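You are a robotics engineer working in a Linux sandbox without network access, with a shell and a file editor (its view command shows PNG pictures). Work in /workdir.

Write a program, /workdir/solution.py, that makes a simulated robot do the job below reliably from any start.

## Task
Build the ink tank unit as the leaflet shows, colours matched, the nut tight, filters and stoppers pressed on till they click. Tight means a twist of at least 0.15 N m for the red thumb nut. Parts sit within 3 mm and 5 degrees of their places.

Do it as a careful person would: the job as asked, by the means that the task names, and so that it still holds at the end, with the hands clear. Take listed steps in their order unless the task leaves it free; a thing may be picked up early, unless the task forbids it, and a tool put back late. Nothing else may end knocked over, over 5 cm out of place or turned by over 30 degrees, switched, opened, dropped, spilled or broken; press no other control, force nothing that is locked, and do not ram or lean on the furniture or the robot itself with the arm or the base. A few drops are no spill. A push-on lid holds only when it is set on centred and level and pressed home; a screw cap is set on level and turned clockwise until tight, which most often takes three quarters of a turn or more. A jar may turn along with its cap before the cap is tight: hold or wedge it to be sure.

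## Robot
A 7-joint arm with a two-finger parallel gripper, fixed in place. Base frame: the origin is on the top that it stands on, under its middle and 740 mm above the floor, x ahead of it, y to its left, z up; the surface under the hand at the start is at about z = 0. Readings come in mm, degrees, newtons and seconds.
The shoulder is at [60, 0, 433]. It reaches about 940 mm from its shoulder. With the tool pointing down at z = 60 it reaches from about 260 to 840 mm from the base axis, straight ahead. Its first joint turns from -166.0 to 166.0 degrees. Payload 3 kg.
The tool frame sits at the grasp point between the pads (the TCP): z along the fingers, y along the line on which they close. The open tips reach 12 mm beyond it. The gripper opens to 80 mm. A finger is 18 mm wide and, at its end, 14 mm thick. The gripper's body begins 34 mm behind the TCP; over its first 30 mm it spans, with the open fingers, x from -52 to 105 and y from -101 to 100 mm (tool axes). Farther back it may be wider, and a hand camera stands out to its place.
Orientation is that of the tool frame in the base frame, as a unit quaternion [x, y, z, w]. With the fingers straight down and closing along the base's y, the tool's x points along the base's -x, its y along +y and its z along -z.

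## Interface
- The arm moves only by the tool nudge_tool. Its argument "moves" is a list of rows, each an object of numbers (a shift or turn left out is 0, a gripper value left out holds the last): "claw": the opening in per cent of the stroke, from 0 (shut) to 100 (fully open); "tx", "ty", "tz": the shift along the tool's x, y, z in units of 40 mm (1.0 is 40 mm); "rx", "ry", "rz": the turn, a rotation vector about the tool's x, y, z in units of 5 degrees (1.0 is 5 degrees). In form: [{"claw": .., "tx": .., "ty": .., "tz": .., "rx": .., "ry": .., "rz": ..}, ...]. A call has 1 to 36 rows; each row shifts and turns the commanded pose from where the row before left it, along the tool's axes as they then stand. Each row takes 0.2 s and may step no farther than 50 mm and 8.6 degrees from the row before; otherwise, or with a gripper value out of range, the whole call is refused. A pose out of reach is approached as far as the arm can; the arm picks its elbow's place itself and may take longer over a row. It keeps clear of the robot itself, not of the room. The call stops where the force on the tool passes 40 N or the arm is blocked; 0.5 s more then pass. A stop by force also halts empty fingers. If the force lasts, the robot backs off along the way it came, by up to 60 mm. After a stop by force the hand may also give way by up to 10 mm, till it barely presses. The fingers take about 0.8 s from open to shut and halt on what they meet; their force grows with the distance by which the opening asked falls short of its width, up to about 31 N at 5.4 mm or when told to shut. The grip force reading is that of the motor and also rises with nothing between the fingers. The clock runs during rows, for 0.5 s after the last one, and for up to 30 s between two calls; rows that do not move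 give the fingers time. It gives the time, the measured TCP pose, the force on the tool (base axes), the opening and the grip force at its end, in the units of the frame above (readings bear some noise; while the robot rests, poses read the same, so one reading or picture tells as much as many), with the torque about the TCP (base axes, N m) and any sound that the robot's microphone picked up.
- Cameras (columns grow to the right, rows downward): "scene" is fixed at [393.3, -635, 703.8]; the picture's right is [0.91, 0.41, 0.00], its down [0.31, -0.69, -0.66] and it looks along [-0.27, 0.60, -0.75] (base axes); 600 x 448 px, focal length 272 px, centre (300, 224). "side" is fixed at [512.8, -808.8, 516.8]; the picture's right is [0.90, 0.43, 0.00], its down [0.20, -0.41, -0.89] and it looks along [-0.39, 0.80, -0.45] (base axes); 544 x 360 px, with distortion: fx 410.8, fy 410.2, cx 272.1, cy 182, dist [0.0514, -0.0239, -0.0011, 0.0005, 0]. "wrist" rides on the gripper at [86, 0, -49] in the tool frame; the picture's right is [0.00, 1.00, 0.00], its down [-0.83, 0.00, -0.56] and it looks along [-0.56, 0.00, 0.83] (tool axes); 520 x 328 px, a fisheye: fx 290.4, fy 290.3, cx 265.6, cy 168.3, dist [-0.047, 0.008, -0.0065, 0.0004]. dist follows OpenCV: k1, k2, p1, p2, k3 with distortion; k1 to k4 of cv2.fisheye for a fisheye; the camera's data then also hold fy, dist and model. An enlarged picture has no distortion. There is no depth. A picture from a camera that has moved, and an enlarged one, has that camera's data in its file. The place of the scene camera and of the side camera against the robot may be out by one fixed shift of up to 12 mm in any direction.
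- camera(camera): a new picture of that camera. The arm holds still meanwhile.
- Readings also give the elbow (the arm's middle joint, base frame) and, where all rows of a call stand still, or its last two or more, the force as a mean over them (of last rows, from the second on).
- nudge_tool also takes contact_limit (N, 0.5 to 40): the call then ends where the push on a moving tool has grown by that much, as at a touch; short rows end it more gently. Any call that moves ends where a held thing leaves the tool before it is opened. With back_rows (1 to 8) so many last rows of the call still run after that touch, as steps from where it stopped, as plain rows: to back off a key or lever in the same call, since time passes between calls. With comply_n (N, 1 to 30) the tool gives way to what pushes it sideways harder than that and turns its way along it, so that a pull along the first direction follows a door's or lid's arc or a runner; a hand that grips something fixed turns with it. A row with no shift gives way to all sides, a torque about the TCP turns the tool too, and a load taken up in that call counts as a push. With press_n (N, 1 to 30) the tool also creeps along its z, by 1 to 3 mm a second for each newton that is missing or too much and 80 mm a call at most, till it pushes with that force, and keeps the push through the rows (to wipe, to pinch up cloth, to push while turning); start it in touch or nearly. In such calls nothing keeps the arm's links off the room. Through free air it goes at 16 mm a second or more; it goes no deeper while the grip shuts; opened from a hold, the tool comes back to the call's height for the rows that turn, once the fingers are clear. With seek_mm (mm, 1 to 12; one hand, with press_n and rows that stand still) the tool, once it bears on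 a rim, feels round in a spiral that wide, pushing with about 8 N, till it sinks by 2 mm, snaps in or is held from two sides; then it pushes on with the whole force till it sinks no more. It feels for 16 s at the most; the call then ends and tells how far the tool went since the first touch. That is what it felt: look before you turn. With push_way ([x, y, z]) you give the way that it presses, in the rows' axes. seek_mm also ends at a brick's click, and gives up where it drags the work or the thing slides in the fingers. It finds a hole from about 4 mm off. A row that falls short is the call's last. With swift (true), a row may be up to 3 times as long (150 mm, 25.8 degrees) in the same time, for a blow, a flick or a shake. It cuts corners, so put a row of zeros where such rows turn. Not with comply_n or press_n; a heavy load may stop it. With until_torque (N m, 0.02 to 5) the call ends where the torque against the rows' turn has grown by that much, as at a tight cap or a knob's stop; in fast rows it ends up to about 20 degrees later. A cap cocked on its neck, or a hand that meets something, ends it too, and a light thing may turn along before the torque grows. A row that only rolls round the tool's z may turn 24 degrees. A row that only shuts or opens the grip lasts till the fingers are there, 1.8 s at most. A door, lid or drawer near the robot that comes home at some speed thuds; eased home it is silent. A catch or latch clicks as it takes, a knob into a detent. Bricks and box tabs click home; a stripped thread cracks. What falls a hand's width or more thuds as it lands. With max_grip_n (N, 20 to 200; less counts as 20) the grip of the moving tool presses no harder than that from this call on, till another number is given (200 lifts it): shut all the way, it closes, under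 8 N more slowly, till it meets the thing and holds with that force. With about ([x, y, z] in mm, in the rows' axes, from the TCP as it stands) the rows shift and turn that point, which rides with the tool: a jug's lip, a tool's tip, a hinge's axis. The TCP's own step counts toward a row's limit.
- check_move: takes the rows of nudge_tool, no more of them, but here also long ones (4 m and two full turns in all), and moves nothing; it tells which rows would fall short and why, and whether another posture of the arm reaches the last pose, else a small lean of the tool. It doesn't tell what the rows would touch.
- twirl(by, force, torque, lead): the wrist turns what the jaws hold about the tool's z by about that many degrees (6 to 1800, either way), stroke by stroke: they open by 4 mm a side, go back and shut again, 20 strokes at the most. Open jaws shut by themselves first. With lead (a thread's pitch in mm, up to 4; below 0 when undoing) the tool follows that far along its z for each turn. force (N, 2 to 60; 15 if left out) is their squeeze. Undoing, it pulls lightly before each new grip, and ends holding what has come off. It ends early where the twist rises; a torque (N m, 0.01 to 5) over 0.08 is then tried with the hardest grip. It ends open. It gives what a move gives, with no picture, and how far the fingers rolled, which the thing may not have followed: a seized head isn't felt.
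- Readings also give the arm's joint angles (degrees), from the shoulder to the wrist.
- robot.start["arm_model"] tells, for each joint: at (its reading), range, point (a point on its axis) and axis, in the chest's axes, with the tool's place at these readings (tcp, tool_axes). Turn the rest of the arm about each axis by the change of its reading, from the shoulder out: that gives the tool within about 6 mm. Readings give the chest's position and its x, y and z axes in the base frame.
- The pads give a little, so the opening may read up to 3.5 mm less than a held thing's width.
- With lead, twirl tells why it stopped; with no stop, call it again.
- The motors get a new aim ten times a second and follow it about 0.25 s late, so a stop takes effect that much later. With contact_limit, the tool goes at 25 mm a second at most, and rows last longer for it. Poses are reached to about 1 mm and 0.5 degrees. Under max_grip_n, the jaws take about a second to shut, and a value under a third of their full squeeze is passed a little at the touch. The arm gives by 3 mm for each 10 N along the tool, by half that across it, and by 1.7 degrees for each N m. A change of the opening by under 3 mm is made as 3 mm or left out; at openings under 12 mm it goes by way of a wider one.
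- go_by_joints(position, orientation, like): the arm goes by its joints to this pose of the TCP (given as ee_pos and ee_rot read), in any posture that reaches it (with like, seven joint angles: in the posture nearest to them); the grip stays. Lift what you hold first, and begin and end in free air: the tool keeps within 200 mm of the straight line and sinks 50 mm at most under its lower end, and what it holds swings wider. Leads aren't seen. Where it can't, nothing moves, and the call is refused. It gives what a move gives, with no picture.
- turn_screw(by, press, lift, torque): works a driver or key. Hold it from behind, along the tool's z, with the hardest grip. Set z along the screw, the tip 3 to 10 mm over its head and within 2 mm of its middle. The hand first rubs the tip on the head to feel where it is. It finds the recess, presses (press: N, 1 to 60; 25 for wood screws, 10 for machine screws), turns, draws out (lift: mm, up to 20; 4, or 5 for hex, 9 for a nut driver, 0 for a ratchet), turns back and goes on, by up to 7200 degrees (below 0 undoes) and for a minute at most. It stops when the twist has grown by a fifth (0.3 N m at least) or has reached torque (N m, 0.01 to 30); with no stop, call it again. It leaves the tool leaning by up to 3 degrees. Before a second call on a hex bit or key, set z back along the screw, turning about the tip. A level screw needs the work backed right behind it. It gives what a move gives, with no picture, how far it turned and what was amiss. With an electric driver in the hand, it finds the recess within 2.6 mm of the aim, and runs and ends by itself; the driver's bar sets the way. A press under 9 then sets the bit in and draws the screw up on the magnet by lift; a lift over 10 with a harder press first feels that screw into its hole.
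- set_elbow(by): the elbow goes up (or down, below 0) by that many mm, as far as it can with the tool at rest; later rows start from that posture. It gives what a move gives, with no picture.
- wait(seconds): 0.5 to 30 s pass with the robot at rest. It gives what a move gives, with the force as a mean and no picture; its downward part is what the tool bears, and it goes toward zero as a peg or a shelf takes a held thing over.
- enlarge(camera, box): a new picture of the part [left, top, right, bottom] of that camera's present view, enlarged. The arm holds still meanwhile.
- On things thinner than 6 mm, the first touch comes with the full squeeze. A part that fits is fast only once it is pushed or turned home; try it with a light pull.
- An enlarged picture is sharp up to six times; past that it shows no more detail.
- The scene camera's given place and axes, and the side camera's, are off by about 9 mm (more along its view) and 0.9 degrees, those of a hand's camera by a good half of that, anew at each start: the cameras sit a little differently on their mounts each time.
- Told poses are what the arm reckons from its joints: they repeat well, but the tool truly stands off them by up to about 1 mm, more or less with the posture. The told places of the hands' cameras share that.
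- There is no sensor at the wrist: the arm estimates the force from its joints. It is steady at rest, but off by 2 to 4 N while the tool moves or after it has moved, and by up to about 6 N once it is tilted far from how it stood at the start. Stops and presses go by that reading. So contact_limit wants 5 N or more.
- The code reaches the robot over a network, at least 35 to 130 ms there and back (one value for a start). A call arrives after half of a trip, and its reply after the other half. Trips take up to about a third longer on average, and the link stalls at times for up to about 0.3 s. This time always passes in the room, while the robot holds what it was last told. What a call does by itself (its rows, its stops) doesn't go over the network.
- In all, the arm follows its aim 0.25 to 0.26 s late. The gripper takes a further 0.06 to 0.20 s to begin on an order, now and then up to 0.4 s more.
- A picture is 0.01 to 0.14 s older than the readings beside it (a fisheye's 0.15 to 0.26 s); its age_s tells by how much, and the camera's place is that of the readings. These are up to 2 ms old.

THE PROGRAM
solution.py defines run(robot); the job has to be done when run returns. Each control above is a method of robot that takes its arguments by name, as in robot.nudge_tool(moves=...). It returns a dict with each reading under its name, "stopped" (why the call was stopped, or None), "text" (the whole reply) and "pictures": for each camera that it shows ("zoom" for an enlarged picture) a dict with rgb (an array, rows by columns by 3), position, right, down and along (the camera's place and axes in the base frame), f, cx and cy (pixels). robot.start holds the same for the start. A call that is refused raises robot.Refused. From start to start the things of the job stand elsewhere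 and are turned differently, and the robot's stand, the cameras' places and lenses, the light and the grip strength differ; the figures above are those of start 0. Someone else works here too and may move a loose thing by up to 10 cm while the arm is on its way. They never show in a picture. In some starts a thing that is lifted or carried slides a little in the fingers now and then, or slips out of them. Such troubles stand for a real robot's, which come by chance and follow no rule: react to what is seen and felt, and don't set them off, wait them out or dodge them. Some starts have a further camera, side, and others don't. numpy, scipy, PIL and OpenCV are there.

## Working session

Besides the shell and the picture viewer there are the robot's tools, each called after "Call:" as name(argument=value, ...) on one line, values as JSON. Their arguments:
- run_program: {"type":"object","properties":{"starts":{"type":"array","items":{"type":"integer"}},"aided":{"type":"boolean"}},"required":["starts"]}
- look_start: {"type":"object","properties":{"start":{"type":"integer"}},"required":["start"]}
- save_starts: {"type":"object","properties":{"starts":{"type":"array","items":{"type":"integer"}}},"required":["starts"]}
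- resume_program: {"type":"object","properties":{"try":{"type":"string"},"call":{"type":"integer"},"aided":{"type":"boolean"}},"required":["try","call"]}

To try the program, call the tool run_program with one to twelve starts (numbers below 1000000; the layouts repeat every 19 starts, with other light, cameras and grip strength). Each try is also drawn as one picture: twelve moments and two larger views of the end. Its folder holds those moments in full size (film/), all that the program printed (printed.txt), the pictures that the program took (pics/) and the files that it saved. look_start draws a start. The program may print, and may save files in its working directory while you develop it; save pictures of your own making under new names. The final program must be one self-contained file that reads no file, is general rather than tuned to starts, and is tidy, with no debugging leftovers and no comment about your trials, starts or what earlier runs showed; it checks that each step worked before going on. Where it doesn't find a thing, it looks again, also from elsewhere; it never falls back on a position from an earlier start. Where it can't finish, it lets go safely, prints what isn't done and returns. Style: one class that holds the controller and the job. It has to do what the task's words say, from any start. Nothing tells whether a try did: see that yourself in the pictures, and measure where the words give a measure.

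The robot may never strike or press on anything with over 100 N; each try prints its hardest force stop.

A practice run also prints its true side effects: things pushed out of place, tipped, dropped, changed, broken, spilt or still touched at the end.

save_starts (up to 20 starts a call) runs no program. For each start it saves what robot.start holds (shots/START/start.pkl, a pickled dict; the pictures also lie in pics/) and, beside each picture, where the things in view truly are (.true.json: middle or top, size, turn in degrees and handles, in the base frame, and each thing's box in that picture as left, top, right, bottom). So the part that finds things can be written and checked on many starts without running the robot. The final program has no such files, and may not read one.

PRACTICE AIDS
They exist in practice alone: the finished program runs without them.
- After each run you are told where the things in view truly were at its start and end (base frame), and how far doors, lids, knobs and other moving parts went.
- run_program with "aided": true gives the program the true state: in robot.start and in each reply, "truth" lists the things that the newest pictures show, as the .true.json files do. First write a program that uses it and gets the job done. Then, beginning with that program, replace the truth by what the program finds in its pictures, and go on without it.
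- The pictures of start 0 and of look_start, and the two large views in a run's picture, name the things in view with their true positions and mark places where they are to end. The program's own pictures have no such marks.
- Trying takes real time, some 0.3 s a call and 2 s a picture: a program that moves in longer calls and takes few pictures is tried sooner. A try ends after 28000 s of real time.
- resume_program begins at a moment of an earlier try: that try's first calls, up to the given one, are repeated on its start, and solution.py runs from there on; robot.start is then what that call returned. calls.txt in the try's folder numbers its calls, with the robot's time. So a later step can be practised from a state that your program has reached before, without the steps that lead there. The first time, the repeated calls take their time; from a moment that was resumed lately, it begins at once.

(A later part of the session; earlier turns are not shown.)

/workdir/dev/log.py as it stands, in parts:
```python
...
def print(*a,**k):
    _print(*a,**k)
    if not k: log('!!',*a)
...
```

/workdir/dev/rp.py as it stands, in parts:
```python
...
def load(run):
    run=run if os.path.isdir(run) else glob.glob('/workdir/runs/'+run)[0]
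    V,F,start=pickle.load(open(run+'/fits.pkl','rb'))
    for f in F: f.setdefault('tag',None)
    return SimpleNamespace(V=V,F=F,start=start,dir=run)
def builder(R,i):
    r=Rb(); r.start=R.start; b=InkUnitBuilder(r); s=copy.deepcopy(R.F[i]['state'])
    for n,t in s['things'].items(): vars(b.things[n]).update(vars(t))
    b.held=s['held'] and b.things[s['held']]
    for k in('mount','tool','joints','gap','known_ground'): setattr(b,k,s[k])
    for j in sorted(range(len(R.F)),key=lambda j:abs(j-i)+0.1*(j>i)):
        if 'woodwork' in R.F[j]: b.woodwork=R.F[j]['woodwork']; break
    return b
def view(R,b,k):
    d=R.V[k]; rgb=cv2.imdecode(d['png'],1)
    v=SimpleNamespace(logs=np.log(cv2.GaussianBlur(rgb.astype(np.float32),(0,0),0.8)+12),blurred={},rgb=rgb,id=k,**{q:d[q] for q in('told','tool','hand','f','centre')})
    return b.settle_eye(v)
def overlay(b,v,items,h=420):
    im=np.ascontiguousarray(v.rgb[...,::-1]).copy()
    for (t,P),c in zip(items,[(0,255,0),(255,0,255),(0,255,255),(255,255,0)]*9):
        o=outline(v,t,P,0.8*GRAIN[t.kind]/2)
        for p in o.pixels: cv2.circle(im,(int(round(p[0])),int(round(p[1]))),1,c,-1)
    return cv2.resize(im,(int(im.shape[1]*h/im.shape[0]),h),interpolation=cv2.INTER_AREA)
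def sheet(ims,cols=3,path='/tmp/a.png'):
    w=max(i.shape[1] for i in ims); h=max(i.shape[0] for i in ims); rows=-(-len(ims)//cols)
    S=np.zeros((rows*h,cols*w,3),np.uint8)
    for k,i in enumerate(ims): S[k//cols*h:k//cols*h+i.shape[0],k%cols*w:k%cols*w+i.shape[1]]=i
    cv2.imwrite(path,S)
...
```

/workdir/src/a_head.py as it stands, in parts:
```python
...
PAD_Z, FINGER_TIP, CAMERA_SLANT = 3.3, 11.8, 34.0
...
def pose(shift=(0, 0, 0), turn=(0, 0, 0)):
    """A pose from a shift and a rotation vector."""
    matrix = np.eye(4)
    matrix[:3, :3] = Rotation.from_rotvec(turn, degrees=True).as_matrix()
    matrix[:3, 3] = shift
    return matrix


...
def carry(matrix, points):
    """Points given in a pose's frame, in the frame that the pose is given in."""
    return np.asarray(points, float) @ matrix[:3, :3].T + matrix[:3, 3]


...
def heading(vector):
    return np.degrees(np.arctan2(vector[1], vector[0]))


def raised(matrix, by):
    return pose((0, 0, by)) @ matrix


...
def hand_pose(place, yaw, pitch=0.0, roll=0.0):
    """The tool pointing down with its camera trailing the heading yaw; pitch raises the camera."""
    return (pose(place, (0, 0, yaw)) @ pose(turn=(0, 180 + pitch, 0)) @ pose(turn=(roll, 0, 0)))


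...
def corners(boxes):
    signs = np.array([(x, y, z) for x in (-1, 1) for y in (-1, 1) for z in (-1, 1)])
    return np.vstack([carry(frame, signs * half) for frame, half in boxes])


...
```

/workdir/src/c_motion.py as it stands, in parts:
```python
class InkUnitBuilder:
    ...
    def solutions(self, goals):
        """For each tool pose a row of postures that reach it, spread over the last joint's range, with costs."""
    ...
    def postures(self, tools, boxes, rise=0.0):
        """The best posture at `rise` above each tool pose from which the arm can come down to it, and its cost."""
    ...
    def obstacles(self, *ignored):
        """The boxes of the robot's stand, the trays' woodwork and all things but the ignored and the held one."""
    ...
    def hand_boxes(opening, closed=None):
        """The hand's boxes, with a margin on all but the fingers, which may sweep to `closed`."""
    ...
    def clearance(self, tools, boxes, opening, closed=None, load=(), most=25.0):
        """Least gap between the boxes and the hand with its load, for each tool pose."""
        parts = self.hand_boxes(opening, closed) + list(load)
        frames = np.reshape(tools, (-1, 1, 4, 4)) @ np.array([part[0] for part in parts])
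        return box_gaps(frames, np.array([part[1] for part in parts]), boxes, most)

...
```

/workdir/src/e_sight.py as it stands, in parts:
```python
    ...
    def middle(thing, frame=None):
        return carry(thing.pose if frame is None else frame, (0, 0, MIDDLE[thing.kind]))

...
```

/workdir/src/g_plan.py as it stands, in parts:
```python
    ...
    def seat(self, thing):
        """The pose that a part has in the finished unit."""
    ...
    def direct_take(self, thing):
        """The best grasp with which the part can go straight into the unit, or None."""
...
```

```bash
cd /workdir; awk '/^== yellow stopper/{f=1} f' runs/024_start0/log.txt | grep -v "  fit" | cut -c1-210 | head -70
```

```text
== yellow stopper call 605 t 1114 cpu 85
  sight253 examine yellow stopper ['0.94/6.1', '0.93/6.0', '0.42/0.2'] [ 101.9 -171.8    7.4] axis [-1. -0. -0.] err [ 0.2  0.2 -0.6] 0.3s
  take255 None 0.2s
  take256 cost 8.9 w 20 tool z [-0.0, 0.74, -0.67] at [ 103.2 -174.6   15.7] part in hand [-3.8  9.8  6.7] 9.5s
   #624 nudge_tool {'contact_limit': 7.0} [ 102.9 -174.5   16.6] F [-0.9 -0.4  3.2] gap 28.1   
  lower left 0.0
   #625 nudge_tool {} [ 103.  -174.5   16.5] F [-0.4 -0.9  2.8] gap 17.8   
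   #629 nudge_tool {'contact_limit': 7.0} [ 103.1 -234.5   16.3] F [-0.7  0.9  1.5] gap 17.8  stopped in row 17: the force on the tool changed by as much as was asked 
  lower left 3.2
  laid
== yellow stopper call 631 t 1163 cpu 96
  sight258 examine yellow stopper ['0.94/6.0', '0.94/6.0', '0.52/1.3'] [ 102.3 -233.4    7.4] axis [-0.9  0.5 -0. ] err [ 0.3 -0.  -0.6] 0.4s
  take260 None 0.2s
  take261 cost 6.1 w 16 tool z [-0.41, 0.24, -0.88] at [ 101.9 -233.4   15.8] part in hand [-13.6  -0.    1.2] 14.9s
   #648 nudge_tool {'contact_limit': 7.0} [ 101.7 -232.7   16.3] F [0.4 0.8 1.6] gap 24.0   
  lower left 0.0
   #649 nudge_tool {} [ 101.7 -232.7   16.3] F [0.4 0.7 1.7] gap 14.3   
   #654 nudge_tool {'contact_limit': 7.0} [ 103.8 -232.1   16.1] F [-0.3 -0.8  0.4] gap 14.3  stopped in row 17: the force on the tool changed by as much as was asked 
  lower left 3.3
  laid
== black stopper call 656 t 1221 cpu 113
  sight263 examine black stopper ['0.96/6.3', '0.96/6.3', '0.61/2.3'] [ 217.6 -410.5    7.7] axis [-0.9 -0.4  0. ] err [ 0.8  0.1 -0.3] 0.4s
  take265 cost 9.2 w 16 tool z [0.67, 0.33, -0.67] at [ 208.2 -415.1   15.7] part in hand [ 8.9 -0.  20.9] 0.3s
   #670 nudge_tool {'contact_limit': 7.0} [ 209.3 -415.    15.7] F [ 0.4 -1.6  0.9] gap 24.3   
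  lower left 0.0
   #671 nudge_tool {} [ 209.4 -415.1   15.8] F [ 0.5 -1.5  1.1] gap 13.8   
   #682 nudge_tool {'contact_limit': 7.0} [258.5 -30.5 112.7] F [ 1.7  0.9 -2.5] gap 14.6   
  lower left 0.0
   #683 nudge_tool {'contact_limit': 7.0} [258.7 -30.8 112.8] F [ 1.4  0.1 -1.8] gap 14.6  stopped in row 4: the force on the tool changed by as much as was asked 
  lower left 5.7
   #684 nudge_tool {'press_n': 28.0, 'seek_mm': 3} [259.1 -31.2 106.8] F [ 1.9 -1.  -1.7] gap 14.6  the tool went since the first touch: [0.4, 0.0, -6.0] | heard: snap | stopped in row 10: it sank and bears aga
  set_on done
== cyan stopper call 686 t 1264 cpu 115
  sight280 examine cyan stopper ['0.92/5.6', '0.92/5.5', '0.91/5.5'] [ 382.3 -275.4   13.1] axis [ 0.5 -0.9  0. ] err [ 0.7  0.7 -0.9] 0.4s
  take282 cost 6.0 w 16 tool z [-0.34, 0.6, -0.72] at [ 387.3 -284.3   21.8] part in hand [10.1  0.  20.2] 0.6s
   #701 nudge_tool {'contact_limit': 7.0} [ 386.8 -284.1   22.2] F [-1.6 -0.7  0.8] gap 23.5   
  lower left 0.0
   #702 nudge_tool {} [ 386.8 -284.1   22.1] F [-1.6 -0.7  0.8] gap 14.0   
   #714 nudge_tool {'contact_limit': 7.0} [259.7 126.  112.3] F [-2.4 -0.1  1.2] gap 14.6   
  lower left 0.0
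   #715 nudge_tool {'contact_limit': 7.0} [259.3 125.4 108.6] F [-1.1  0.8  0.8] gap 14.6  stopped in row 5: the force on the tool changed by as much as was asked 
  lower left 2.1
   #716 nudge_tool {'press_n': 28.0, 'seek_mm': 3} [259.1 126.  107.3] F [-0.8  0.2 -0.1] gap 14.6  the tool went since the first touch: [-0.5, 0.2, -1.2] | heard: snap | stopped in row 10: it sank and bears ag
  set_on done
== yellow stopper call 718 t 1313 cpu 117
  sight288 examine yellow stopper ['0.95/6.2', '0.95/6.2', '0.33/-0.7'] [ 103.9 -232.5    7.4] axis [ 0.  1. -0.] err [ 0.9  0.2 -0.6] 0.3s
  take290 None 0.2s
  take291 cost 5.0 w 16 tool z [0.0, 0.47, -0.88] at [ 103.9 -232.4   15.8] part in hand [-13.6  -0.    1.3] 22.2s
   #735 nudge_tool {'contact_limit': 7.0} [ 103.6 -231.5   16. ] F [ 0.5  0.9 -0.5] gap 23.5   
  lower left 0.0
   #736 nudge_tool {} [ 103.6 -231.6   15.9] F [ 0.4  0.8 -0.5] gap 14.3   
   #740 nudge_tool {'contact_limit': 7.0} [ 106.9 -273.1   15.6] F [ 0.   1.5 -0.6] gap 14.3  stopped in row 16: the force on the tool changed by as much as was asked 
  lower left 3.1
  laid
== yellow stopper call 742 t 1376 cpu 142
  sight293 examine yellow stopper ['0.95/6.2', '0.95/6.2', '0.47/0.8'] [ 106.7 -273.     7.3] axis [-0.  1.  0.] err [ 0.7  0.7 -0.7] 0.4s
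  take295 None 0.2s
  take296 cost 4.8 w 16 tool z [-0.0, 0.47, -0.88] at [ 106.7 -272.7   15.8] part in hand [-13.6  -0.    1.3] 22.2s
   #756 nudge_tool {'contact_limit': 7.0} [ 106.5 -272.1   16.4] F [0.3 0.1 1.2] gap 24.3   
  lower left 0.0
   #757 nudge_tool {} [ 106.4 -272.1   16.4] F [ 0.2 -0.2  1.2] gap 14.3   
   #761 nudge_tool {'contact_limit': 7.0} [ 106.5 -272.7   16.1] F [0.3 0.3 2.7] gap 14.3  stopped in row 16: the force on the tool changed by as much as was asked 
  lower left 3.2
  laid
== yellow stopper call 763 t 1430 cpu 166
  sight298 examine yellow stopper ['0.95/6.2', '0.95/6.1', '0.40/-0.0'] [ 107.2 -273.8    7.2] axis [-0.  1.  0.] err [ 0.2 -0.1 -0.8] 0.3s
  take300 None 0.2s
  take301 cost 4.8 w 16 tool z [-0.0, 0.47, -0.88] at [ 107.1 -273.4   15.8] part in hand [-13.6  -0.    1.3] 21.5s
   #775 nudge_tool {'contact_limit': 7.0} [ 106.8 -273.2   15.8] F [1.9 1.6 0.8] gap 24.3   
  lower left 0.0
```

```bash
cd /workdir && awk '/^== yellow stopper/{f=1} f' runs/024_start2/log.txt | grep -v "sight.* search"| cut -c1-230 | head -64
```

```text
== yellow stopper call 571 t 1054 cpu 87
  sight232 examine yellow stopper ['0.94/6.1', '0.93/6.1', '0.90/5.7'] [ 227.8 -324.2   13.1] axis [-0.9  0.4  0. ] err [-1.1  0.3 -0.9] 0.4s
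  fit233 examine yellow stopper share 0.91 ev 5.9 moved [-0.1 -0.2 -0. ] [0. 0. 0.] err [-1.2  0.1  0.3]
  take234 None 0.6s
  take235 cost 4.5 w 16 tool z [0.0, -0.0, -1.0] at [ 225.8 -323.7   19.1] part in hand [-13.    0.    4.8] 1.1s
  fit236 pick yellow stopper share 0.85 ev 3.5 moved [-0.4 -0.1 -0. ] [ 0.   0.  -0.3] err [-1.6  0.   0.3]
   #583 nudge_tool {'contact_limit': 7.0} [ 225.6 -323.8   20.6] F [ 1.6  2.2 -1. ] gap 23.9   
  lower left 0.0
   #584 nudge_tool {} [ 225.5 -323.8   20.5] F [ 1.6  2.1 -0.9] gap 14.2   
   #589 nudge_tool {'contact_limit': 7.0} [ 349.8 -271.4   20. ] F [ 2.2  1.3 -0.7] gap 14.2  stopped in row 13: the force on the tool changed by as much as was asked 
  lower left 8.9
  laid
== yellow stopper call 591 t 1086 cpu 90
  sight237 examine yellow stopper ['0.96/6.1', '0.96/6.1', '0.96/6.1'] [ 348.9 -269.7   13. ] axis [ 0.5 -0.9 -0. ] err [-0.7  0.4 -1. ] 0.3s
  fit238 examine yellow stopper share 0.93 ev 5.9 moved [-0.1 -0.2 -0. ] [-0.  -0.  -0.1] err [-0.8  0.2  0.3]
  take239 cost 6.3 w 16 tool z [-0.39, 0.68, -0.62] at [ 354.1 -279.    21.4] part in hand [ 7.7 -0.  21.4] 0.9s
  fit240 pick yellow stopper share 0.86 ev 3.7 moved [-0.3  0.3 -0. ] [-0. -0.  0.] err [-1.1  0.6  0.3]
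   #604 nudge_tool {'contact_limit': 7.0} [ 354.2 -278.4   21.4] F [-1.7  1.1  1.2] gap 24.1   
  lower left 0.0
   #605 nudge_tool {} [ 354.3 -278.4   21.5] F [-1.5  1.1  1.4] gap 14.0   
  fit241 check_grip yellow stopper share 0.84 ev 3.6 moved [-1.4 -0.7 -0. ] [ 0.2  0.3 -0. ] err [-1.7 -0.6 -0.6]
  fit242 sight_unit holder share 0.54 ev 2.6 moved [-0.5 -0.2 -0.8] [-0.  -0.  -0.3] err [-0.8 -0.1 -1. ]
  fit243 sight_unit holder share 0.54 ev 2.5 moved [-0.5 -0.2 -0.8] [-0.  -0.  -0.3] err [-0.7 -0.  -1. ]
  fit244 sight_unit yellow tank share 0.57 ev 1.3 moved [-0.1 -0.7  0.1] [ 0.2 -0.1 -0.1] err [-1.6 -0.9  0. ]
   #617 nudge_tool {'contact_limit': 7.0} [256.3  22.1 113. ] F [ 0.  -0.7 -0.6] gap 14.6   
  lower left 0.0
   #618 nudge_tool {'contact_limit': 7.0} [255.5  21.1 112.8] F [ 1.4  0.7 -0.8] gap 14.6  stopped in row 3: the force on the tool changed by as much as was asked 
  lower left 1.7
  fit245 check_grip yellow stopper share 0.94 ev 4.5 moved [0.1 0.4 0.1] [ 0.1 -0.  -0. ] err [-1.4 -0.7 -0.9]
  fit246 sight_unit holder share 0.54 ev 2.7 moved [ 0.3  0.  -0.7] [-0. -0.  0.] err [-0.6 -0.1 -0.9]
  fit247 sight_unit holder share 0.55 ev 2.8 moved [ 0.3  0.1 -0.8] [-0. -0.  0.] err [-0.5 -0.  -1. ]
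  fit248 sight_unit yellow tank share 0.61 ev 1.7 moved [-0.1 -0.3 -0. ] [ 0.1 -0.  -0.2] err [-1.4 -1.2  0.1]
   #627 nudge_tool {'contact_limit': 7.0} [256.5  21.  112.4] F [-0.2  0.5  2.7] gap 14.6  stopped in row 9: the force on the tool changed by as much as was asked 
  lower left 0.1
   #628 nudge_tool {'contact_limit': 7.0} [256.   20.9 112.5] F [0.8 0.3 2.5] gap 14.6   
  lower left 0.0
  set_on done
   #631 nudge_tool {} [255.3  20.6 146.9] F [ 0.8 -0.2 -0.8] gap 0.0   
  fit249 sight_unit holder share 0.48 ev 2.1 moved [ 0.   0.2 -0.8] [-0.   0.  -0.2] err [-0.5  0.2 -1. ]
  fit250 sight_unit holder share 0.45 ev 1.3 moved [ 0.5  0.3 -0.6] [-0.  -0.1 -0.2] err [-0.1  0.2 -0.8]
  fit251 sight_unit yellow tank share 0.73 ev 2.7 moved [ 0.5  0.7 -0.1] [-0.   0.1  0.3] err [-1.  -0.2 -0. ]
  fit252 height_on_seat yellow stopper share 0.09 ev -2.6 moved [ 0.2 -0.4  2.7] [0.1 0.4 0. ] err [126.2  34.1  90.4]
  fit253 height_on_seat yellow stopper share 0.05 ev -2.5 moved [ 0.   0.2 -4.5] [-0.1 -0.1 -0. ] err [126.1  34.7  83.3]
  fit254 height_on_seat yellow stopper share 0.08 ev -2.7 moved [-0.  -0.   0.7] [-0.3 -0.   0. ] err [126.   34.5  91.5]
  fit255 height_on_seat yellow stopper share 0.09 ev -2.6 moved [ 0.4 -0.6 -0.3] [-0.7 -0.   0. ] err [126.4  34.   90.5]
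  fit256 height_on_seat yellow stopper share 0.07 ev -2.8 moved [ 0.2 -0.1 -1.8] [-0.1 -0.2 -0. ] err [126.2  34.4  92. ]
  fit257 height_on_seat yellow stopper share 0.12 ev -2.4 moved [ 0.5 -0.6 -3.1] [-0.5  0.1  0. ] err [126.6  33.9  90.7]
  fit258 height_on_seat yellow stopper share 0.04 ev -3.3 moved [ 0.3 -0.3 -1.8] [-0.6 -0.5 -0. ] err [126.4  34.2  95. ]
  fit259 height_on_seat yellow stopper share 0.03 ev -3.4 moved [ 0.5 -0.6 -0.5] [-1.1 -0.8 -0. ] err [126.6  33.9  96.2]
!! Trouble with the yellow stopper: I don't see the yellow stopper on its seat.
  RECOVER
== black stopper call 642 t 1151 cpu 94
  sight260 examine black stopper ['0.83/4.9', '0.83/4.9', '0.50/1.0'] [ 172.5 -170.7   12.8] axis [-0.9  0.5 -0. ] err [-0.4  0.7 -1.2] 0.4s
  fit261 examine black stopper share 0.75 ev 4.0 moved [ 0.4 -0.2 -0. ] [-0.  -0.  -0.1] err [0.1 0.5 0.3]
  take262 None 0.2s
  take263 cost 10.3 w 16 tool z [-0.77, 0.15, -0.62] at [ 173.8 -170.4   21.4] part in hand [-12.   -0.   -3.8] 1.0s
  fit264 pick black stopper share 0.88 ev 3.9 moved [-1.2 -0.2 -0. ] [-0.  -0.   0.2] err [-1.1  0.3  0.3]
   #663 nudge_tool {'contact_limit': 7.0} [ 172.9 -170.7   21.3] F [-1.8  0.5  1.8] gap 28.1   
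  lower left 0.0
   #664 nudge_tool {} [ 172.9 -170.7   21.3] F [-1.5  0.5  1.6] gap 16.2   
   #671 nudge_tool {'contact_limit': 7.0} [ 347.  -270.2   22.7] F [ 1.7 -0.1  0.7] gap 14.4  stopped in row 13: the force on the tool changed by as much as was asked 
  lower left 8.9
  laid
== black stopper call 673 t 1201 cpu 97
```

```bash
cd /workdir && grep -E "^==|take[0-9]" runs/024_start[035]/log.txt | grep -A1 -E "== (magenta|yellow) stopper" | grep take | cut -c6-150 | head -30; cat > /tmp/s4.py <<'E'
import sys,time; sys.path.insert(0,'/workdir/dev')
from rp import *
R=load('024_start0'); b=builder(R,255)
for col in ('yellow','magenta'):
    t=b.things[col+' stopper']; S=b.seat(t); yaws=np.arange(-180,180,10)
    print(col); print('        ',' '.join('%4d'%y for y in yaws))
    for p,h in ((44,17),(44,19),(52,17),(52,19)):
        T=hand_pose((0,0,0),0,p); T[:3,3]=np.array([h,0,8])-PAD_Z*T[:3,2]; T[2,3]=11.8*np.cos(np.radians(p))+8.7*np.sin(np.radians(p))+1
        G=np.linalg.inv(pose((0,0,8),(0,90,0)))@T
        if G[2,2]>0:
            T=hand_pose((0,0,0),180,p); T[:3,3]=np.array([h,0,8])-PAD_Z*T[:3,2]; T[2,3]=11.8*np.cos(np.radians(p))+8.7*np.sin(np.radians(p))+1
            G=np.linalg.inv(pose((0,0,8),(0,90,0)))@T
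        for short in (0,3.5):
            tools=np.array([raised(S@pose(turn=(0,0,y-heading(-G[:3,2])))@G,short) for y in yaws])
            g=np.min([b.clearance(raised(tools,z),b.obstacles(t),20,14) for z in (0,4,10,20)],0); q,c=b.postures(tools,b.obstacles(t),32)
            print(p,h,'g%d'%short,' '.join('%4.1f'%x if x>-9 else '   -' for x in g))
        print('       c',' '.join('%4.0f'%x for x in c))
E
python3 /tmp/s4.py
```

```text
024_start0/log.txt:  take231 None 0.2s
024_start0/log.txt:  take236 cost 6.1 w 16 tool z [-0.53, -0.31, -0.79] at [ 351.9 -189.4   22. ] part in hand [11.9  0.  19. ] 0.9s
024_start0/log.txt:  take255 None 0.2s
024_start0/log.txt:  take260 None 0.2s
024_start0/log.txt:  take290 None 0.2s
024_start0/log.txt:  take295 None 0.2s
024_start0/log.txt:  take300 None 0.2s
024_start0/log.txt:  take305 None 0.2s
024_start0/log.txt:  take310 None 0.2s
024_start0/log.txt:  take315 None 0.2s
024_start3/log.txt:  take249 cost 6.1 w 16 tool z [0.18, 0.59, -0.79] at [ 177.4 -259.1   22. ] part in hand [11.9 -0.  19. ] 1.0s
024_start3/log.txt:  take253 None 0.2s
024_start3/log.txt:  take258 None 0.2s
024_start3/log.txt:  take263 cost 7.2 w 16 tool z [-0.36, -0.65, -0.67] at [353.  -81.1  21.7] part in hand [ 8.9 -0.  20.9] 1.0s
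024_start3/log.txt:  take290 cost 5.9 w 16 tool z [-0.31, 0.53, -0.79] at [ 353.9 -180.3   22. ] part in hand [11.9  0.  19. ] 1.1s
024_start5/log.txt:  take224 None 0.2s
024_start5/log.txt:  take227 None 0.2s
024_start5/log.txt:  take230 cost 10.0 w 16 tool z [-0.72, 0.32, -0.62] at [227.4 -17.4  21.4] part in hand [ 7.7  0.  21.4] 0.3s
024_start5/log.txt:  take260 None 0.2s
024_start5/log.txt:  take263 None 0.2s
024_start5/log.txt:  take266 None 0.2s
024_start5/log.txt:  take269 None 0.2s
024_start5/log.txt:  take272 None 0.2s
024_start5/log.txt:  take275 None 0.2s
yellow
         -180 -170 -160 -150 -140 -130 -120 -110 -100  -90  -80  -70  -60  -50  -40  -30  -20  -10    0   10   20   30   40   50   60   70   80   90  100  110  120  130  140  150  160  170
44 17 g0    -    - -7.3    -    -    -    -    -    -    -    -    -    -    -    -    -    - -4.0 -4.0 -4.0 -4.0 -5.9 -5.9 -4.0 -4.0 -4.0 -6.2 -7.2 -7.2 -7.2 -7.2 -4.9 -5.9    -    -    -
44 17 g3    -    - -5.8    -    -    -    -    -    -    -    -    -    -    -    -    -    - -1.3 -1.0 -2.0 -3.6 -4.5 -3.4 -3.1 -2.6 -2.7 -3.8 -5.0 -7.0 -5.9 -3.7 -2.3 -3.4 -8.9    -    -
       c    7   10    8    7    7    8    9  inf  inf  inf  inf  inf  inf  inf  inf  inf    7    6    8    6    4    3    3    3    2    2    2    2    2    2    2    2    3    3    3    5
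44 19 g0    -    - -5.8    -    -    -    -    -    -    -    -    -    -    -    -    -    - -2.0 -2.0 -2.0 -3.6 -5.3 -4.5 -3.1 -2.6 -2.7 -5.0 -5.2 -7.0 -5.9 -5.2 -3.4 -4.5 -9.0    -    -
44 19 g3    -    - -5.0    -    -    -    -    -    -    -    -    -    -    -    -    -    - -1.0 -1.0 -2.0 -3.6 -3.0 -1.7 -3.1 -2.6 -2.7 -3.5 -5.0 -6.8 -5.1 -2.5 -0.9 -1.7 -8.7    -    -
       c    7   10    8    7    7    8    9  inf  inf  inf  inf  inf  inf  inf  inf  inf    7    6    9    6    4    3    3    3    2    2    2    2    2    2    2    2    3    3    3    5
52 17 g0    -    - -5.6    -    -    -    -    -    -    -    -    -    -    -    -    -    - -3.9 -3.9 -3.9 -3.9 -5.7 -4.0 -3.9 -3.9 -3.9 -5.4 -5.4 -7.0 -5.7 -5.4 -3.9 -4.0 -6.3    -    -
52 17 g3    -    - -5.3    -    -    -    -    -    -    -    -    -    -    -    -    -    - -1.5 -1.0 -2.0 -3.6 -4.4 -1.8 -3.1 -2.6 -2.7 -3.5 -5.0 -7.0 -5.5 -2.3 -0.6 -1.8 -5.7    -    -
       c    9    8    8    8    8    9   12  inf  inf  inf  inf  inf  inf  inf  inf  inf    7    6    6    8  inf    6    4    4    3    3    3    3    3    3    3    3    4    4    6    7
52 19 g0    -    - -5.6    -    -    -    -    -    -    -    -    -    -    -    -    -    - -1.9 -1.9 -2.0 -3.6 -5.0 -2.8 -3.1 -2.6 -2.7 -3.5 -5.0 -7.0 -5.7 -3.4 -1.9 -2.8 -5.9    -    -
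52 19 g3    -    - -4.1    -    -    -    -    -    -    -    -    -    -    -    -    -    - -1.1 -1.0 -2.0 -3.6 -3.2 -1.6 -3.1 -2.6 -2.7 -3.5 -5.0 -6.2 -4.3 -1.4  0.6 -0.5 -5.4    -    -
       c    9    8    8    8    8    9   12  inf  inf  inf  inf  inf  inf  inf  inf  inf    7    6    6    8  inf    6    5    4    3    3    3    3    3    3    3    3    4    5    7    7
magenta
         -180 -170 -160 -150 -140 -130 -120 -110 -100  -90  -80  -70  -60  -50  -40  -30  -20  -10    0   10   20   30   40   50   60   70   80   90  100  110  120  130  140  150  160  170
44 17 g0 -4.1 -4.1 -4.1 -4.1 -4.1    -    -    -    -    -    -    -    -    -    -    -    -    -    -    -    -    - -6.4 -4.4 -6.9 -7.4 -7.4 -7.4 -6.4 -4.2 -4.2 -4.2 -6.1 -6.5 -4.3 -4.1
44 17 g3 -1.6 -1.9 -0.6 -0.6 -0.6    -    -    -    -    -    -    -    -    -    -    -    -    -    -    -    -    - -3.8 -1.9 -3.9 -5.2 -6.9 -4.9 -3.9 -2.4 -2.2 -2.6 -3.6 -4.7 -4.2 -2.6
       c    3    4    7   10    8    7    8    8    9  inf  inf  inf  inf  inf  inf  inf  inf  inf    6    6    6    4    4    3    3    2    2    2    2    2    2    2    2    2    3    3
44 19 g0 -2.1 -2.1 -2.1 -2.1 -2.1    -    -    -    -    -    -    -    -    -    -    -    -    -    -    -    -    - -5.0 -3.0 -5.4 -5.4 -6.9 -5.4 -5.4 -2.4 -2.2 -2.6 -4.7 -5.8 -4.3 -2.6
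44 19 g3 -1.6 -1.4  0.8  1.4  1.4    -    -    -    -    -    -    -    -    -    -    -    -    -    -    -    -    - -1.8 -0.5 -1.9 -4.7 -6.4 -4.9 -3.3 -2.4 -2.2 -2.6 -1.8 -3.2 -4.2 -2.6
       c    3    4    7   10    8    8    8    8    9  inf  inf  inf  inf  inf  inf  inf  inf  inf    6    7    6    5    4    3    3    2    2    2    2    2    2    2    2    2    3    3
52 17 g0 -4.0 -4.0 -4.0 -4.0 -4.0    -    -    -    -    -    -    -    -    -    -    -    -    -    -    -    - -7.6 -4.5 -4.0 -5.1 -5.5 -6.9 -5.6 -5.5 -4.1 -4.1 -4.1 -4.2 -6.3 -4.3 -4.0
52 17 g3 -1.6 -2.1 -1.2 -0.5 -0.5    -    -    -    -    -    -    -    -    -    -    -    -    -    -    -    - -7.0 -2.3 -0.5 -2.0 -5.0 -6.9 -4.9 -3.3 -2.4 -2.2 -2.6 -2.0 -4.6 -4.2 -2.6
       c    5    7    9    8    8    8    8    9   11  inf  inf  inf  inf  inf  inf  inf  inf    8    6    5    6    9    5    4    3    3    3    2    2    2    2    2    3    3    3    4
52 19 g0 -2.0 -2.4 -2.0 -2.0 -2.0    -    -    -    -    -    -    -    -    -    -    -    -    -    -    -    - -7.2 -3.3 -2.0 -3.5 -5.0 -6.9 -4.9 -3.5 -2.4 -2.2 -2.6 -3.0 -5.5 -4.3 -2.6
52 19 g3 -1.6 -1.6  0.3  1.5 -0.1    -    -    -    -    -    -    -    -    -    -    -    -    -    -    -    - -6.7 -1.1  1.1 -0.9 -3.8 -5.8 -4.9 -3.3 -2.4 -2.2 -2.6 -1.6 -3.4 -4.2 -2.6
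       c    5    7    9    8    8    8    8    9   12  inf  inf  inf  inf  inf  inf  inf  inf    8    6    5    6    9    5    4    3    3    3    2    2    2    2    2    3    3    3    4
```

```bash
cd /workdir && grep -n -A4 "^== magenta stopper" runs/024_start5/log.txt | head -8 | cut -c1-200; cat > /tmp/s4.py <<'E'
import sys,time; sys.path.insert(0,'/workdir/dev')
from rp import *
R=load('024_start5'); b=builder(R,260)
t=b.things['magenta stopper']; m=b.middle(t); print(m,heading(t.pose[:3,2]),b.pivots[0],b.limits.T)
yaws=np.arange(-180,180,15)
print('        ',' '.join('%4d'%y for y in yaws))
boxes=b.obstacles(t)
for roll in (0,20,-20):
  for p in (-26,0,14,28,38,48):
    tools=[]
    for y in yaws:
        T=hand_pose((0,0,0),y,p,roll); T[:3,3]=m-PAD_Z*T[:3,2]
        T=raised(T,max(0,1.3-carry(T,corners(b.hand_boxes(26)[-6:]))[:,2].min())); tools.append(T)
    tools=np.array(tools)
    g=np.min([b.clearance(raised(tools,z),boxes+b.table*0,26) for z in (0,10,20,40)],0); q,c=b.postures(tools,boxes,40); q0,c0=b.solutions(tools)
    print('%3d %3d g'%(roll,p),' '.join('%4.0f'%x if x>-30 else '   -' for x in g), 'table %.0f'%b.clearance(tools[0],b.table,26)[0])
    print('        c',' '.join('%4.0f'%x if x<1e3 else '   a' if y<1e3 else '   .' for x,y in zip(c,c0.min(1))))
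E
python3 /tmp/s4.py
```

```text
361:== magenta stopper call 512 t 957 cpu 84
362-  sight222 examine magenta stopper ['0.96/6.1', '0.96/6.1', '0.60/2.2'] [172.2 -97.2   7.3] axis [-0.6  0.8 -0. ] err [-0.  -0.2 -0.7] 0.3s
363-  fit223 examine magenta stopper share 0.93 ev 5.8 moved [ 0.3 -0.4 -0. ] [-0. -0.  0.] err [ 0.3 -0.6  0.3]
364-  take224 None 0.2s
365-!! Trouble with the magenta stopper: I find no way to take the magenta stopper.
--
367:== magenta stopper call 524 t 974 cpu 86
368-  sight225 examine magenta stopper ['0.96/6.1', '0.96/6.1', '0.55/1.6'] [172.3 -97.2   7.4] axis [-0.6  0.8 -0. ] err [ 0.1 -0.1 -0.6] 0.3s
[172.5 -97.5   8.3] 127.19761324916148 [ 60.1   0.1 432.8] [[-164.  -99. -164.    6. -164.  -33. -209.]
 [ 164.   99.  164.  174.  164.  179.  119.]]
         -180 -165 -150 -135 -120 -105  -90  -75  -60  -45  -30  -15    0   15   30   45   60   75   90  105  120  135  150  165
  0 -26 g   -4   -8  -29    -    -    -    -    -    -    -    -    -    -    -    -    -    -    -    -    -  -29  -17  -11   -8 table 1
        c    5    5    5    5    5    6    6    8    .    .    .    a   16    a    a   17    5    5    4    5    5    5    6    5
  0   0 g  -28    -    -    -    -    -    -    -    -    -    -    -    -    -    -    -    -    -    -    -    -    -    -    - table 1
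        c    6    6    6    6    6    6    7    7   10    a    8    7    6    6    6    6    6    6    6    6    6    6    6    6
  0  14 g    -    -    -    -    -    -    -    -    -    -    -    -    -    -    -    -    -    -    -    -    -    -    -    - table 1
        c    a    a   12    7    6    6    6    7    7    6    5    5    5    5    5    5    6    6    7   10    .    .    .    .
  0  28 g    -    -    -    -    -    -    -    -  -28  -15  -10  -10  -10  -10  -28    -    -    -    -    -    -    -    -    - table 1
        c   13   10    9    7    6    5    4    4    4    4    4    4    4    5    5    5    5    6    6    8    a    .    .    a
  0  38 g    -    -    -    -    -    -    -    -  -21   -8   -1   -1   -0   -1  -21    -    -    -    -    -    -    -    -    - table 1
        c   10    8    7    5    4    3    3    3    3    3    3    3    3    4    5    6    5    5    6    6    a    a    a    a
  0  48 g    -    -    -    -    -    -    -  -24  -14   -8  -10   -2    4   -8  -15    -    -    -    -    -    -    -    -    - table 1
        c    8    6    4    3    3    3    2    2    2    2    2    2    2    2    3    4    a    6    5    6    a    a    a    a
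 20 -26 g   -8   -2   -7  -24    -    -    -    -    -    -    -    -    -    -    -    -    -    -    -    -    -  -23  -20  -16 table 1
        c    4    4    4    4    5    6    5    5    6    6    8    a    a    a    a    a    a    a   10    5    5    6    5    4
 20   0 g  -28  -28    -    -    -    -    -    -    -    -    -    -    -    -    -    -    -    -    -    -    -    -    -    - table 1
        c    5    4    5    5    5    5    5    5    6    6    7    8    a    a    .    .    .    .   15    a    a    7    6    5
 20  14 g    -    -    -    -    -    -    -    -  -30    -    -    -    -    -    -    -    -    -    -    -    -    -    -    - table 1
        c    6    5    5    4    4    4    4    5    5    5    6    7    7    7    7    9    .    .    .    .   15    a    a   16
 20  28 g    -    -    -    -    -    -    -    -  -19  -10  -11  -14  -10  -25    -    -    -    -    -    -    -    -    -    - table 1
        c    7    5    4    4    3    3    3    3    3    4    4    5    6    6    6    6    7    9    a    a    a    a   11    9
 20  38 g    -    -    -    -    -    -    -  -21   -9    1    0   -1   -2  -20    -    -    -    -    -    -    -    -    -    - table 1
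        c    6    5    4    3    3    2    2    2    2    2    3    3    4    a    6    6    6    7    a    a    a    a   10    8
 20  48 g    -    -    -    -    -    -  -23  -12   -7   -6   -1   -4   -6  -18    -    -    -    -    -    -    -    -    -    - table 1
        c    4    3    3    3    2    2    2    2    2    2    2    2    3    3    a    a    6    6    a    a    a    a    a    7
-20 -26 g   -8  -26    -    -    -    -    -    -    -    -    -    -    -    -    -    -    -    -    -    -  -21   -9   -0   -2 table 1
        c    5    5    5    6    7    9    a    a    a    a   12    a    a    6    5    4    4    4    3    4    4    5    7    6
-20   0 g    -    -    -    -    -    -    -    -    -    -    -    -    -  -26    -    -    -    -    -    -    -    -  -24  -28 table 1
        c    7   10    .    .    .    .   15    a    a    7    6    5    5    4    5    5    5    5    5    5    5    5    5    6
-20  14 g    -    -    -    -    -    -    -    -    -    -    -    -    -  -26  -20  -27    -    -    -    -    -    -    -    - table 1
        c    .    .    .    a   13   11    a    8    6    5    5    4    4    4    5    5    5    5    5    5    5    6    7   11
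-20  28 g    -    -    -    -    -    -    -    -    -  -22  -15  -10  -10   -8   -5  -24    -    -    -    -    -    -    -    - table 1
        c    a    a    a   11    9    7    5    4    4    3    3    3    3    3    4    4    5    6    5    5    6    6    8    a
-20  38 g    -    -    -    -    -    -    -    -  -28  -18   -5   -2   -2   -1    3  -16    -    -    -    -    -    -    -    - table 1
        c    a    a    a    8    6    5    4    3    3    2    2    2    2    2    3    3    4    a    6    5    5    6    a    a
-20  48 g    -    -    -    -    -    -    -    -  -23  -13   -5   -7   -2    2   -4   -8  -29    -    -    -    -    -    -    - table 1
        c    a    a    8    5    4    3    3    2    2    2    2    2    2    2    2    2    3    4    a    6    5   15    a    a
```

```bash
cd /workdir && for r in 024_start3 024_start5; do grep -B9 -E "!! Trouble.*(in the way|good hold)" runs/$r/log.txt | grep -E "take|nudge|lower|!!|examine.*axis|pick" | cut -c1-200; done
```

```text
   #420 nudge_tool {'press_n': 28.0, 'seek_mm': 3} [288.1 115.1 106.8] F [ 1.5 -2.7  0.9] gap 15.4  the tool went since the first touch: [-1.1, 0.2, -8.5] | heard: snap | stopped in row 10: it sank an
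  sight198 examine black filter ['0.86/6.1', '0.86/6.1', '0.24/-2.0'] [ 306.2 -270.    13.3] axis [ 0.8 -0.6 -0. ] err [-0.3  0.2 -1.7] 0.5s
  take200 cost 5.0 w 17 tool z [-0.51, 0.34, -0.79] at [ 310.3 -273.    22. ] part in hand [ 9.8  0.  16.7] 0.5s
  fit201 pick black filter share 0.78 ev 3.4 moved [-0.5  0.3 -0. ] [-0. -0.  0.] err [-0.8  0.4 -0.2]
   #435 nudge_tool {'contact_limit': 7.0} [ 310.1 -272.9   26.2] F [ 2.8 -2.6  1.9] gap 24.6  stopped in row 10: the force on the tool changed by as much as was asked 
  lower left 4.2
!! Trouble with the black filter: something was in the way of the fingers at the black filter.
  sight202 examine black filter ['0.80/5.3', '0.74/4.6', '0.31/-1.2'] [ 306.3 -270.2   13.4] axis [ 0.8 -0.6  0. ] err [-0.1  0.1 -1.6] 0.5s
  take204 cost 5.0 w 17 tool z [-0.51, 0.34, -0.79] at [ 310.2 -273.1   22. ] part in hand [ 9.8  0.  16.7] 0.5s
  fit205 pick black filter share 0.79 ev 3.5 moved [-0.5  0.3 -0. ] [-0. -0. -0.] err [-0.9  0.3 -0.2]
   #449 nudge_tool {'contact_limit': 7.0} [ 310.  -273.    25.9] F [ 4.1 -2.7  0.7] gap 24.6  stopped in row 10: the force on the tool changed by as much as was asked 
  lower left 3.9
!! Trouble with the black filter: something was in the way of the fingers at the black filter.
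  sight206 examine black filter ['0.80/5.3', '0.75/4.7', '0.29/-1.5'] [ 306.2 -270.1   13.5] axis [ 0.8 -0.6  0. ] err [-0.3  0.2 -1.5] 0.6s
  take208 cost 14.7 w 17 tool z [-0.6, 0.2, -0.78] at [ 313.8 -274.8   25.5] part in hand [10.8  1.1 21.9] 0.2s
  fit209 pick black filter share 0.74 ev 3.1 moved [-0.5  0.1 -0. ] [-0. -0.  0.] err [-1.   0.1 -0.2]
   #463 nudge_tool {'contact_limit': 7.0} [ 312.9 -274.4   25.7] F [ 2.6 -3.1 -0.9] gap 24.6   
  lower left 0.0
   #464 nudge_tool {} [ 312.9 -274.3   25.7] F [ 2.6 -3.4 -0.7] gap 0.0   
!! Trouble with the black filter: the fingers didn't get a good hold of the black filter.
  sight222 examine cyan stopper ['0.89/5.4', '0.88/5.3', '0.41/0.1'] [ 182.9 -310.     6.6] axis [ 0.9  0.5 -0. ] err [-0.2  0.4 -1.4] 0.4s
  take224 cost 12.6 w 16 tool z [-0.61, -0.14, -0.78] at [ 191.7 -305.6   19.4] part in hand [ 9.7 -1.2 21.6] 0.4s
  fit225 pick cyan stopper share 0.79 ev 2.8 moved [-0.5 -0.4 -0. ] [ 0.  -0.  -0.3] err [-0.9 -0.   0.3]
   #520 nudge_tool {'contact_limit': 7.0} [ 191.6 -306.5   22.2] F [ 0.6 -3.1 -0.4] gap 23.7  stopped in row 11: the force on the tool changed by as much as was asked 
  lower left 2.8
   #521 nudge_tool {} [ 191.5 -306.6   22.1] F [ 1.2 -2.6 -1.7] gap 0.0   
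!! Trouble with the cyan stopper: the fingers didn't get a good hold of the cyan stopper.
   #565 nudge_tool {'press_n': 28.0, 'seek_mm': 3} [241.  231.2 108.4] F [2.2 4.  1.6] gap 14.5  the tool went since the first touch: [0.0, -1.3, -1.4] | heard: snap | stopped in row 10: it sank and b
  sight247 examine magenta stopper ['0.96/6.1', '0.96/6.1', '0.88/5.6'] [ 180.3 -249.3   12.9] axis [-0.3 -1.  -0. ] err [-0.4 -0.1 -1.1] 0.3s
  take249 cost 6.1 w 16 tool z [0.18, 0.59, -0.79] at [ 177.4 -259.1   22. ] part in hand [11.9 -0.  19. ] 1.0s
  fit250 pick magenta stopper share 0.84 ev 3.3 moved [ 0.4  0.8 -0. ] [-0.   0.  -0.3] err [-0.   0.5  0.3]
   #585 nudge_tool {'contact_limit': 7.0} [ 179.1 -257.5   25.8] F [ 3.5 -1.3  1.6] gap 23.5  stopped in row 10: the force on the tool changed by as much as was asked 
  lower left 3.8
!! Trouble with the magenta stopper: something was in the way of the fingers at the magenta stopper.
   #309 nudge_tool {'press_n': 28.0, 'seek_mm': 3} [578.2 238.6 102. ] F [ 3.1 -0.1 -0.7] gap 15.7  the tool went since the first touch: [0.0, -0.2, -1.3] | heard: snap | stopped in row 10: it sank an
  sight159 examine magenta filter ['0.86/6.2', '0.29/-1.4', '0.26/-1.9'] [309.2 -32.1  13.3] axis [-0.2 -1.   0. ] err [ 0.3  0.4 -0.7] 0.5s
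  take161 cost 7.4 w 17 tool z [0.16, 0.77, -0.62] at [307.7 -41.5  21.4] part in hand [ 8.7  0.  21.9] 0.6s
  fit162 pick magenta filter share 0.66 ev 2.5 moved [-0.3  0.7 -0. ] [ 0.  -0.  -0.2] err [0.4 1.  0.8]
   #330 nudge_tool {'contact_limit': 7.0} [307.5 -40.7  24.7] F [ 0.8 -1.5  1.8] gap 24.6  stopped in row 11: the force on the tool changed by as much as was asked 
  lower left 3.3
!! Trouble with the magenta filter: something was in the way of the fingers at the magenta filter.
  sight163 examine magenta filter ['0.85/6.0', '0.45/0.6', '0.27/-1.7'] [309.1 -32.2  13.5] axis [-0.2 -1.   0. ] err [ 0.2  0.3 -1.5] 0.5s
  take165 cost 7.4 w 17 tool z [0.16, 0.77, -0.62] at [307.5 -41.6  21.4] part in hand [ 8.7  0.  21.9] 0.6s
  fit166 pick magenta filter share 0.66 ev 2.6 moved [-0.3  0.7 -0. ] [ 0. -0.  0.] err [ 0.3  1.  -0.2]
   #347 nudge_tool {'contact_limit': 7.0} [306.7 -40.4  24.8] F [ 2.1 -2.2  0.3] gap 24.6  stopped in row 11: the force on the tool changed by as much as was asked 
  lower left 3.4
!! Trouble with the magenta filter: something was in the way of the fingers at the magenta filter.
```

```bash
cd /workdir && cat > /tmp/s5.py <<'E'
import sys,time; sys.path.insert(0,'/workdir/dev')
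from rp import *
def top(b,tool,opening,c,span=200,S=600):
    im=np.full((S,S,3),255,np.uint8); k=S/2/span
    def px(p): return np.round(np.c_[S/2-(p[:,1]-c[1])*k,S/2-(p[:,0]-c[0])*k]).astype(np.int32)
    for bx in b.obstacles():
        P=corners([bx])
        if P[:,2].min()<130 and np.abs(P).max()<1500: cv2.polylines(im,[cv2.convexHull(px(P))],True,(0,120,200) if P[:,2].max()==15 else (0,0,0),1)
    for f,h in b.hand_boxes(opening):
        P=corners([(tool@f,h)]); z=P[:,2].min()
        cv2.polylines(im,[cv2.convexHull(px(P))],True,(255,0,0) if z>20 else (0,0,255),1)
        low=P[P[:,2]<z+1]; 
        if z<25: cv2.putText(im,'%.0f'%z,tuple(px(low)[0].tolist()),0,0.45,(0,0,255),1)
    return im
ims=[];ims2=[]
for run,i in (('024_start3',200),('024_start3',224),('024_start3',249),('024_start5',161)):
    R=load(run); b=builder(R,i); t=b.things[R.F[i]['name']]; k=b.direct_take(t)
    ims.append(top(b,k.tool,k.opening,b.middle(t),S=450))
    f=R.F[i+1]; ims2.append(overlay(b,view(R,b,f['views'][0]),[(t,f['pose'])],450))
sheet(ims+ims2,4)
E
python3 /tmp/s5.py
```

```text
(no output)
```

View /tmp/a.png

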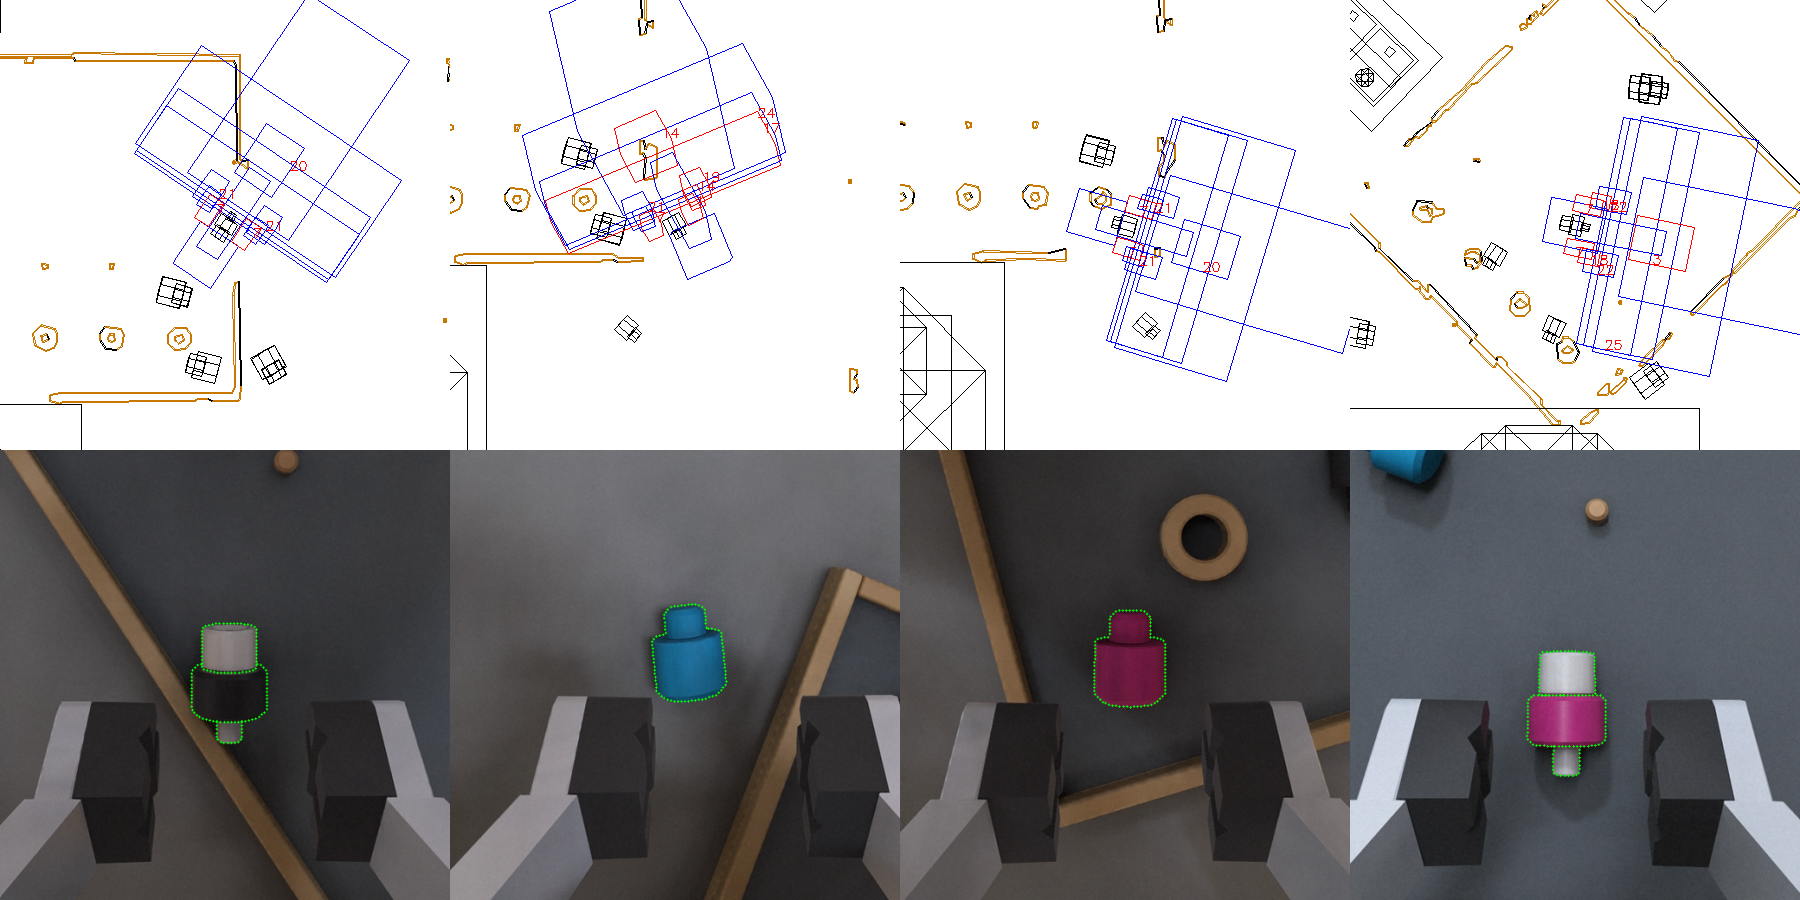

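```bash
cd /workdir && ls shots; python3 - <<'E'
import json,glob,numpy as np
for s in range(19):
    T={}
    for f in glob.glob(f'/workdir/shots/{s}/pics/*.true.json'):
        d=json.load(open(f))
        for t in (d if isinstance(d,list) else d['things']): T[t['name']]=t
    if s==0: print({k:{a:b for a,b in v.items() if a!='box'} for k,v in T.items() if 'tray' in k}, list(T))
    h=T['ink tank holder']; a=np.radians(h['turn'] if 'turn' in h else h['turn_deg']); Rm=np.array([[np.cos(a),np.sin(a)],[-np.sin(a),np.cos(a)]])
    print(s,np.round(h['centre'][:2]),round(np.degrees(a)),[(k,(Rm@(np.array(v['centre'][:2])-h['centre'][:2])).round().tolist(),v['size'],round((v.get('turn',v.get('turn_deg'))-np.degrees(a)))) for k,v in T.items() if 'tray' in k])
E
```

```text
0
1
10
11
12
13
14
15
16
17
18
2
3
4
5
6
7
8
9
{} ['ink tank holder', 'cyan ink tank', 'magenta ink tank', 'yellow ink tank', 'black ink tank', 'clamp bar', 'cyan stopper', 'cyan air filter', 'magenta stopper', 'magenta air filter', 'yellow stopper', 'yellow air filter', 'black stopper', 'black air filter', 'red thumb nut', 'ink unit leaflet']Traceback (most recent call last):
  File "<stdin>", line 8, in <module>
KeyError: 'turn_deg'
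```

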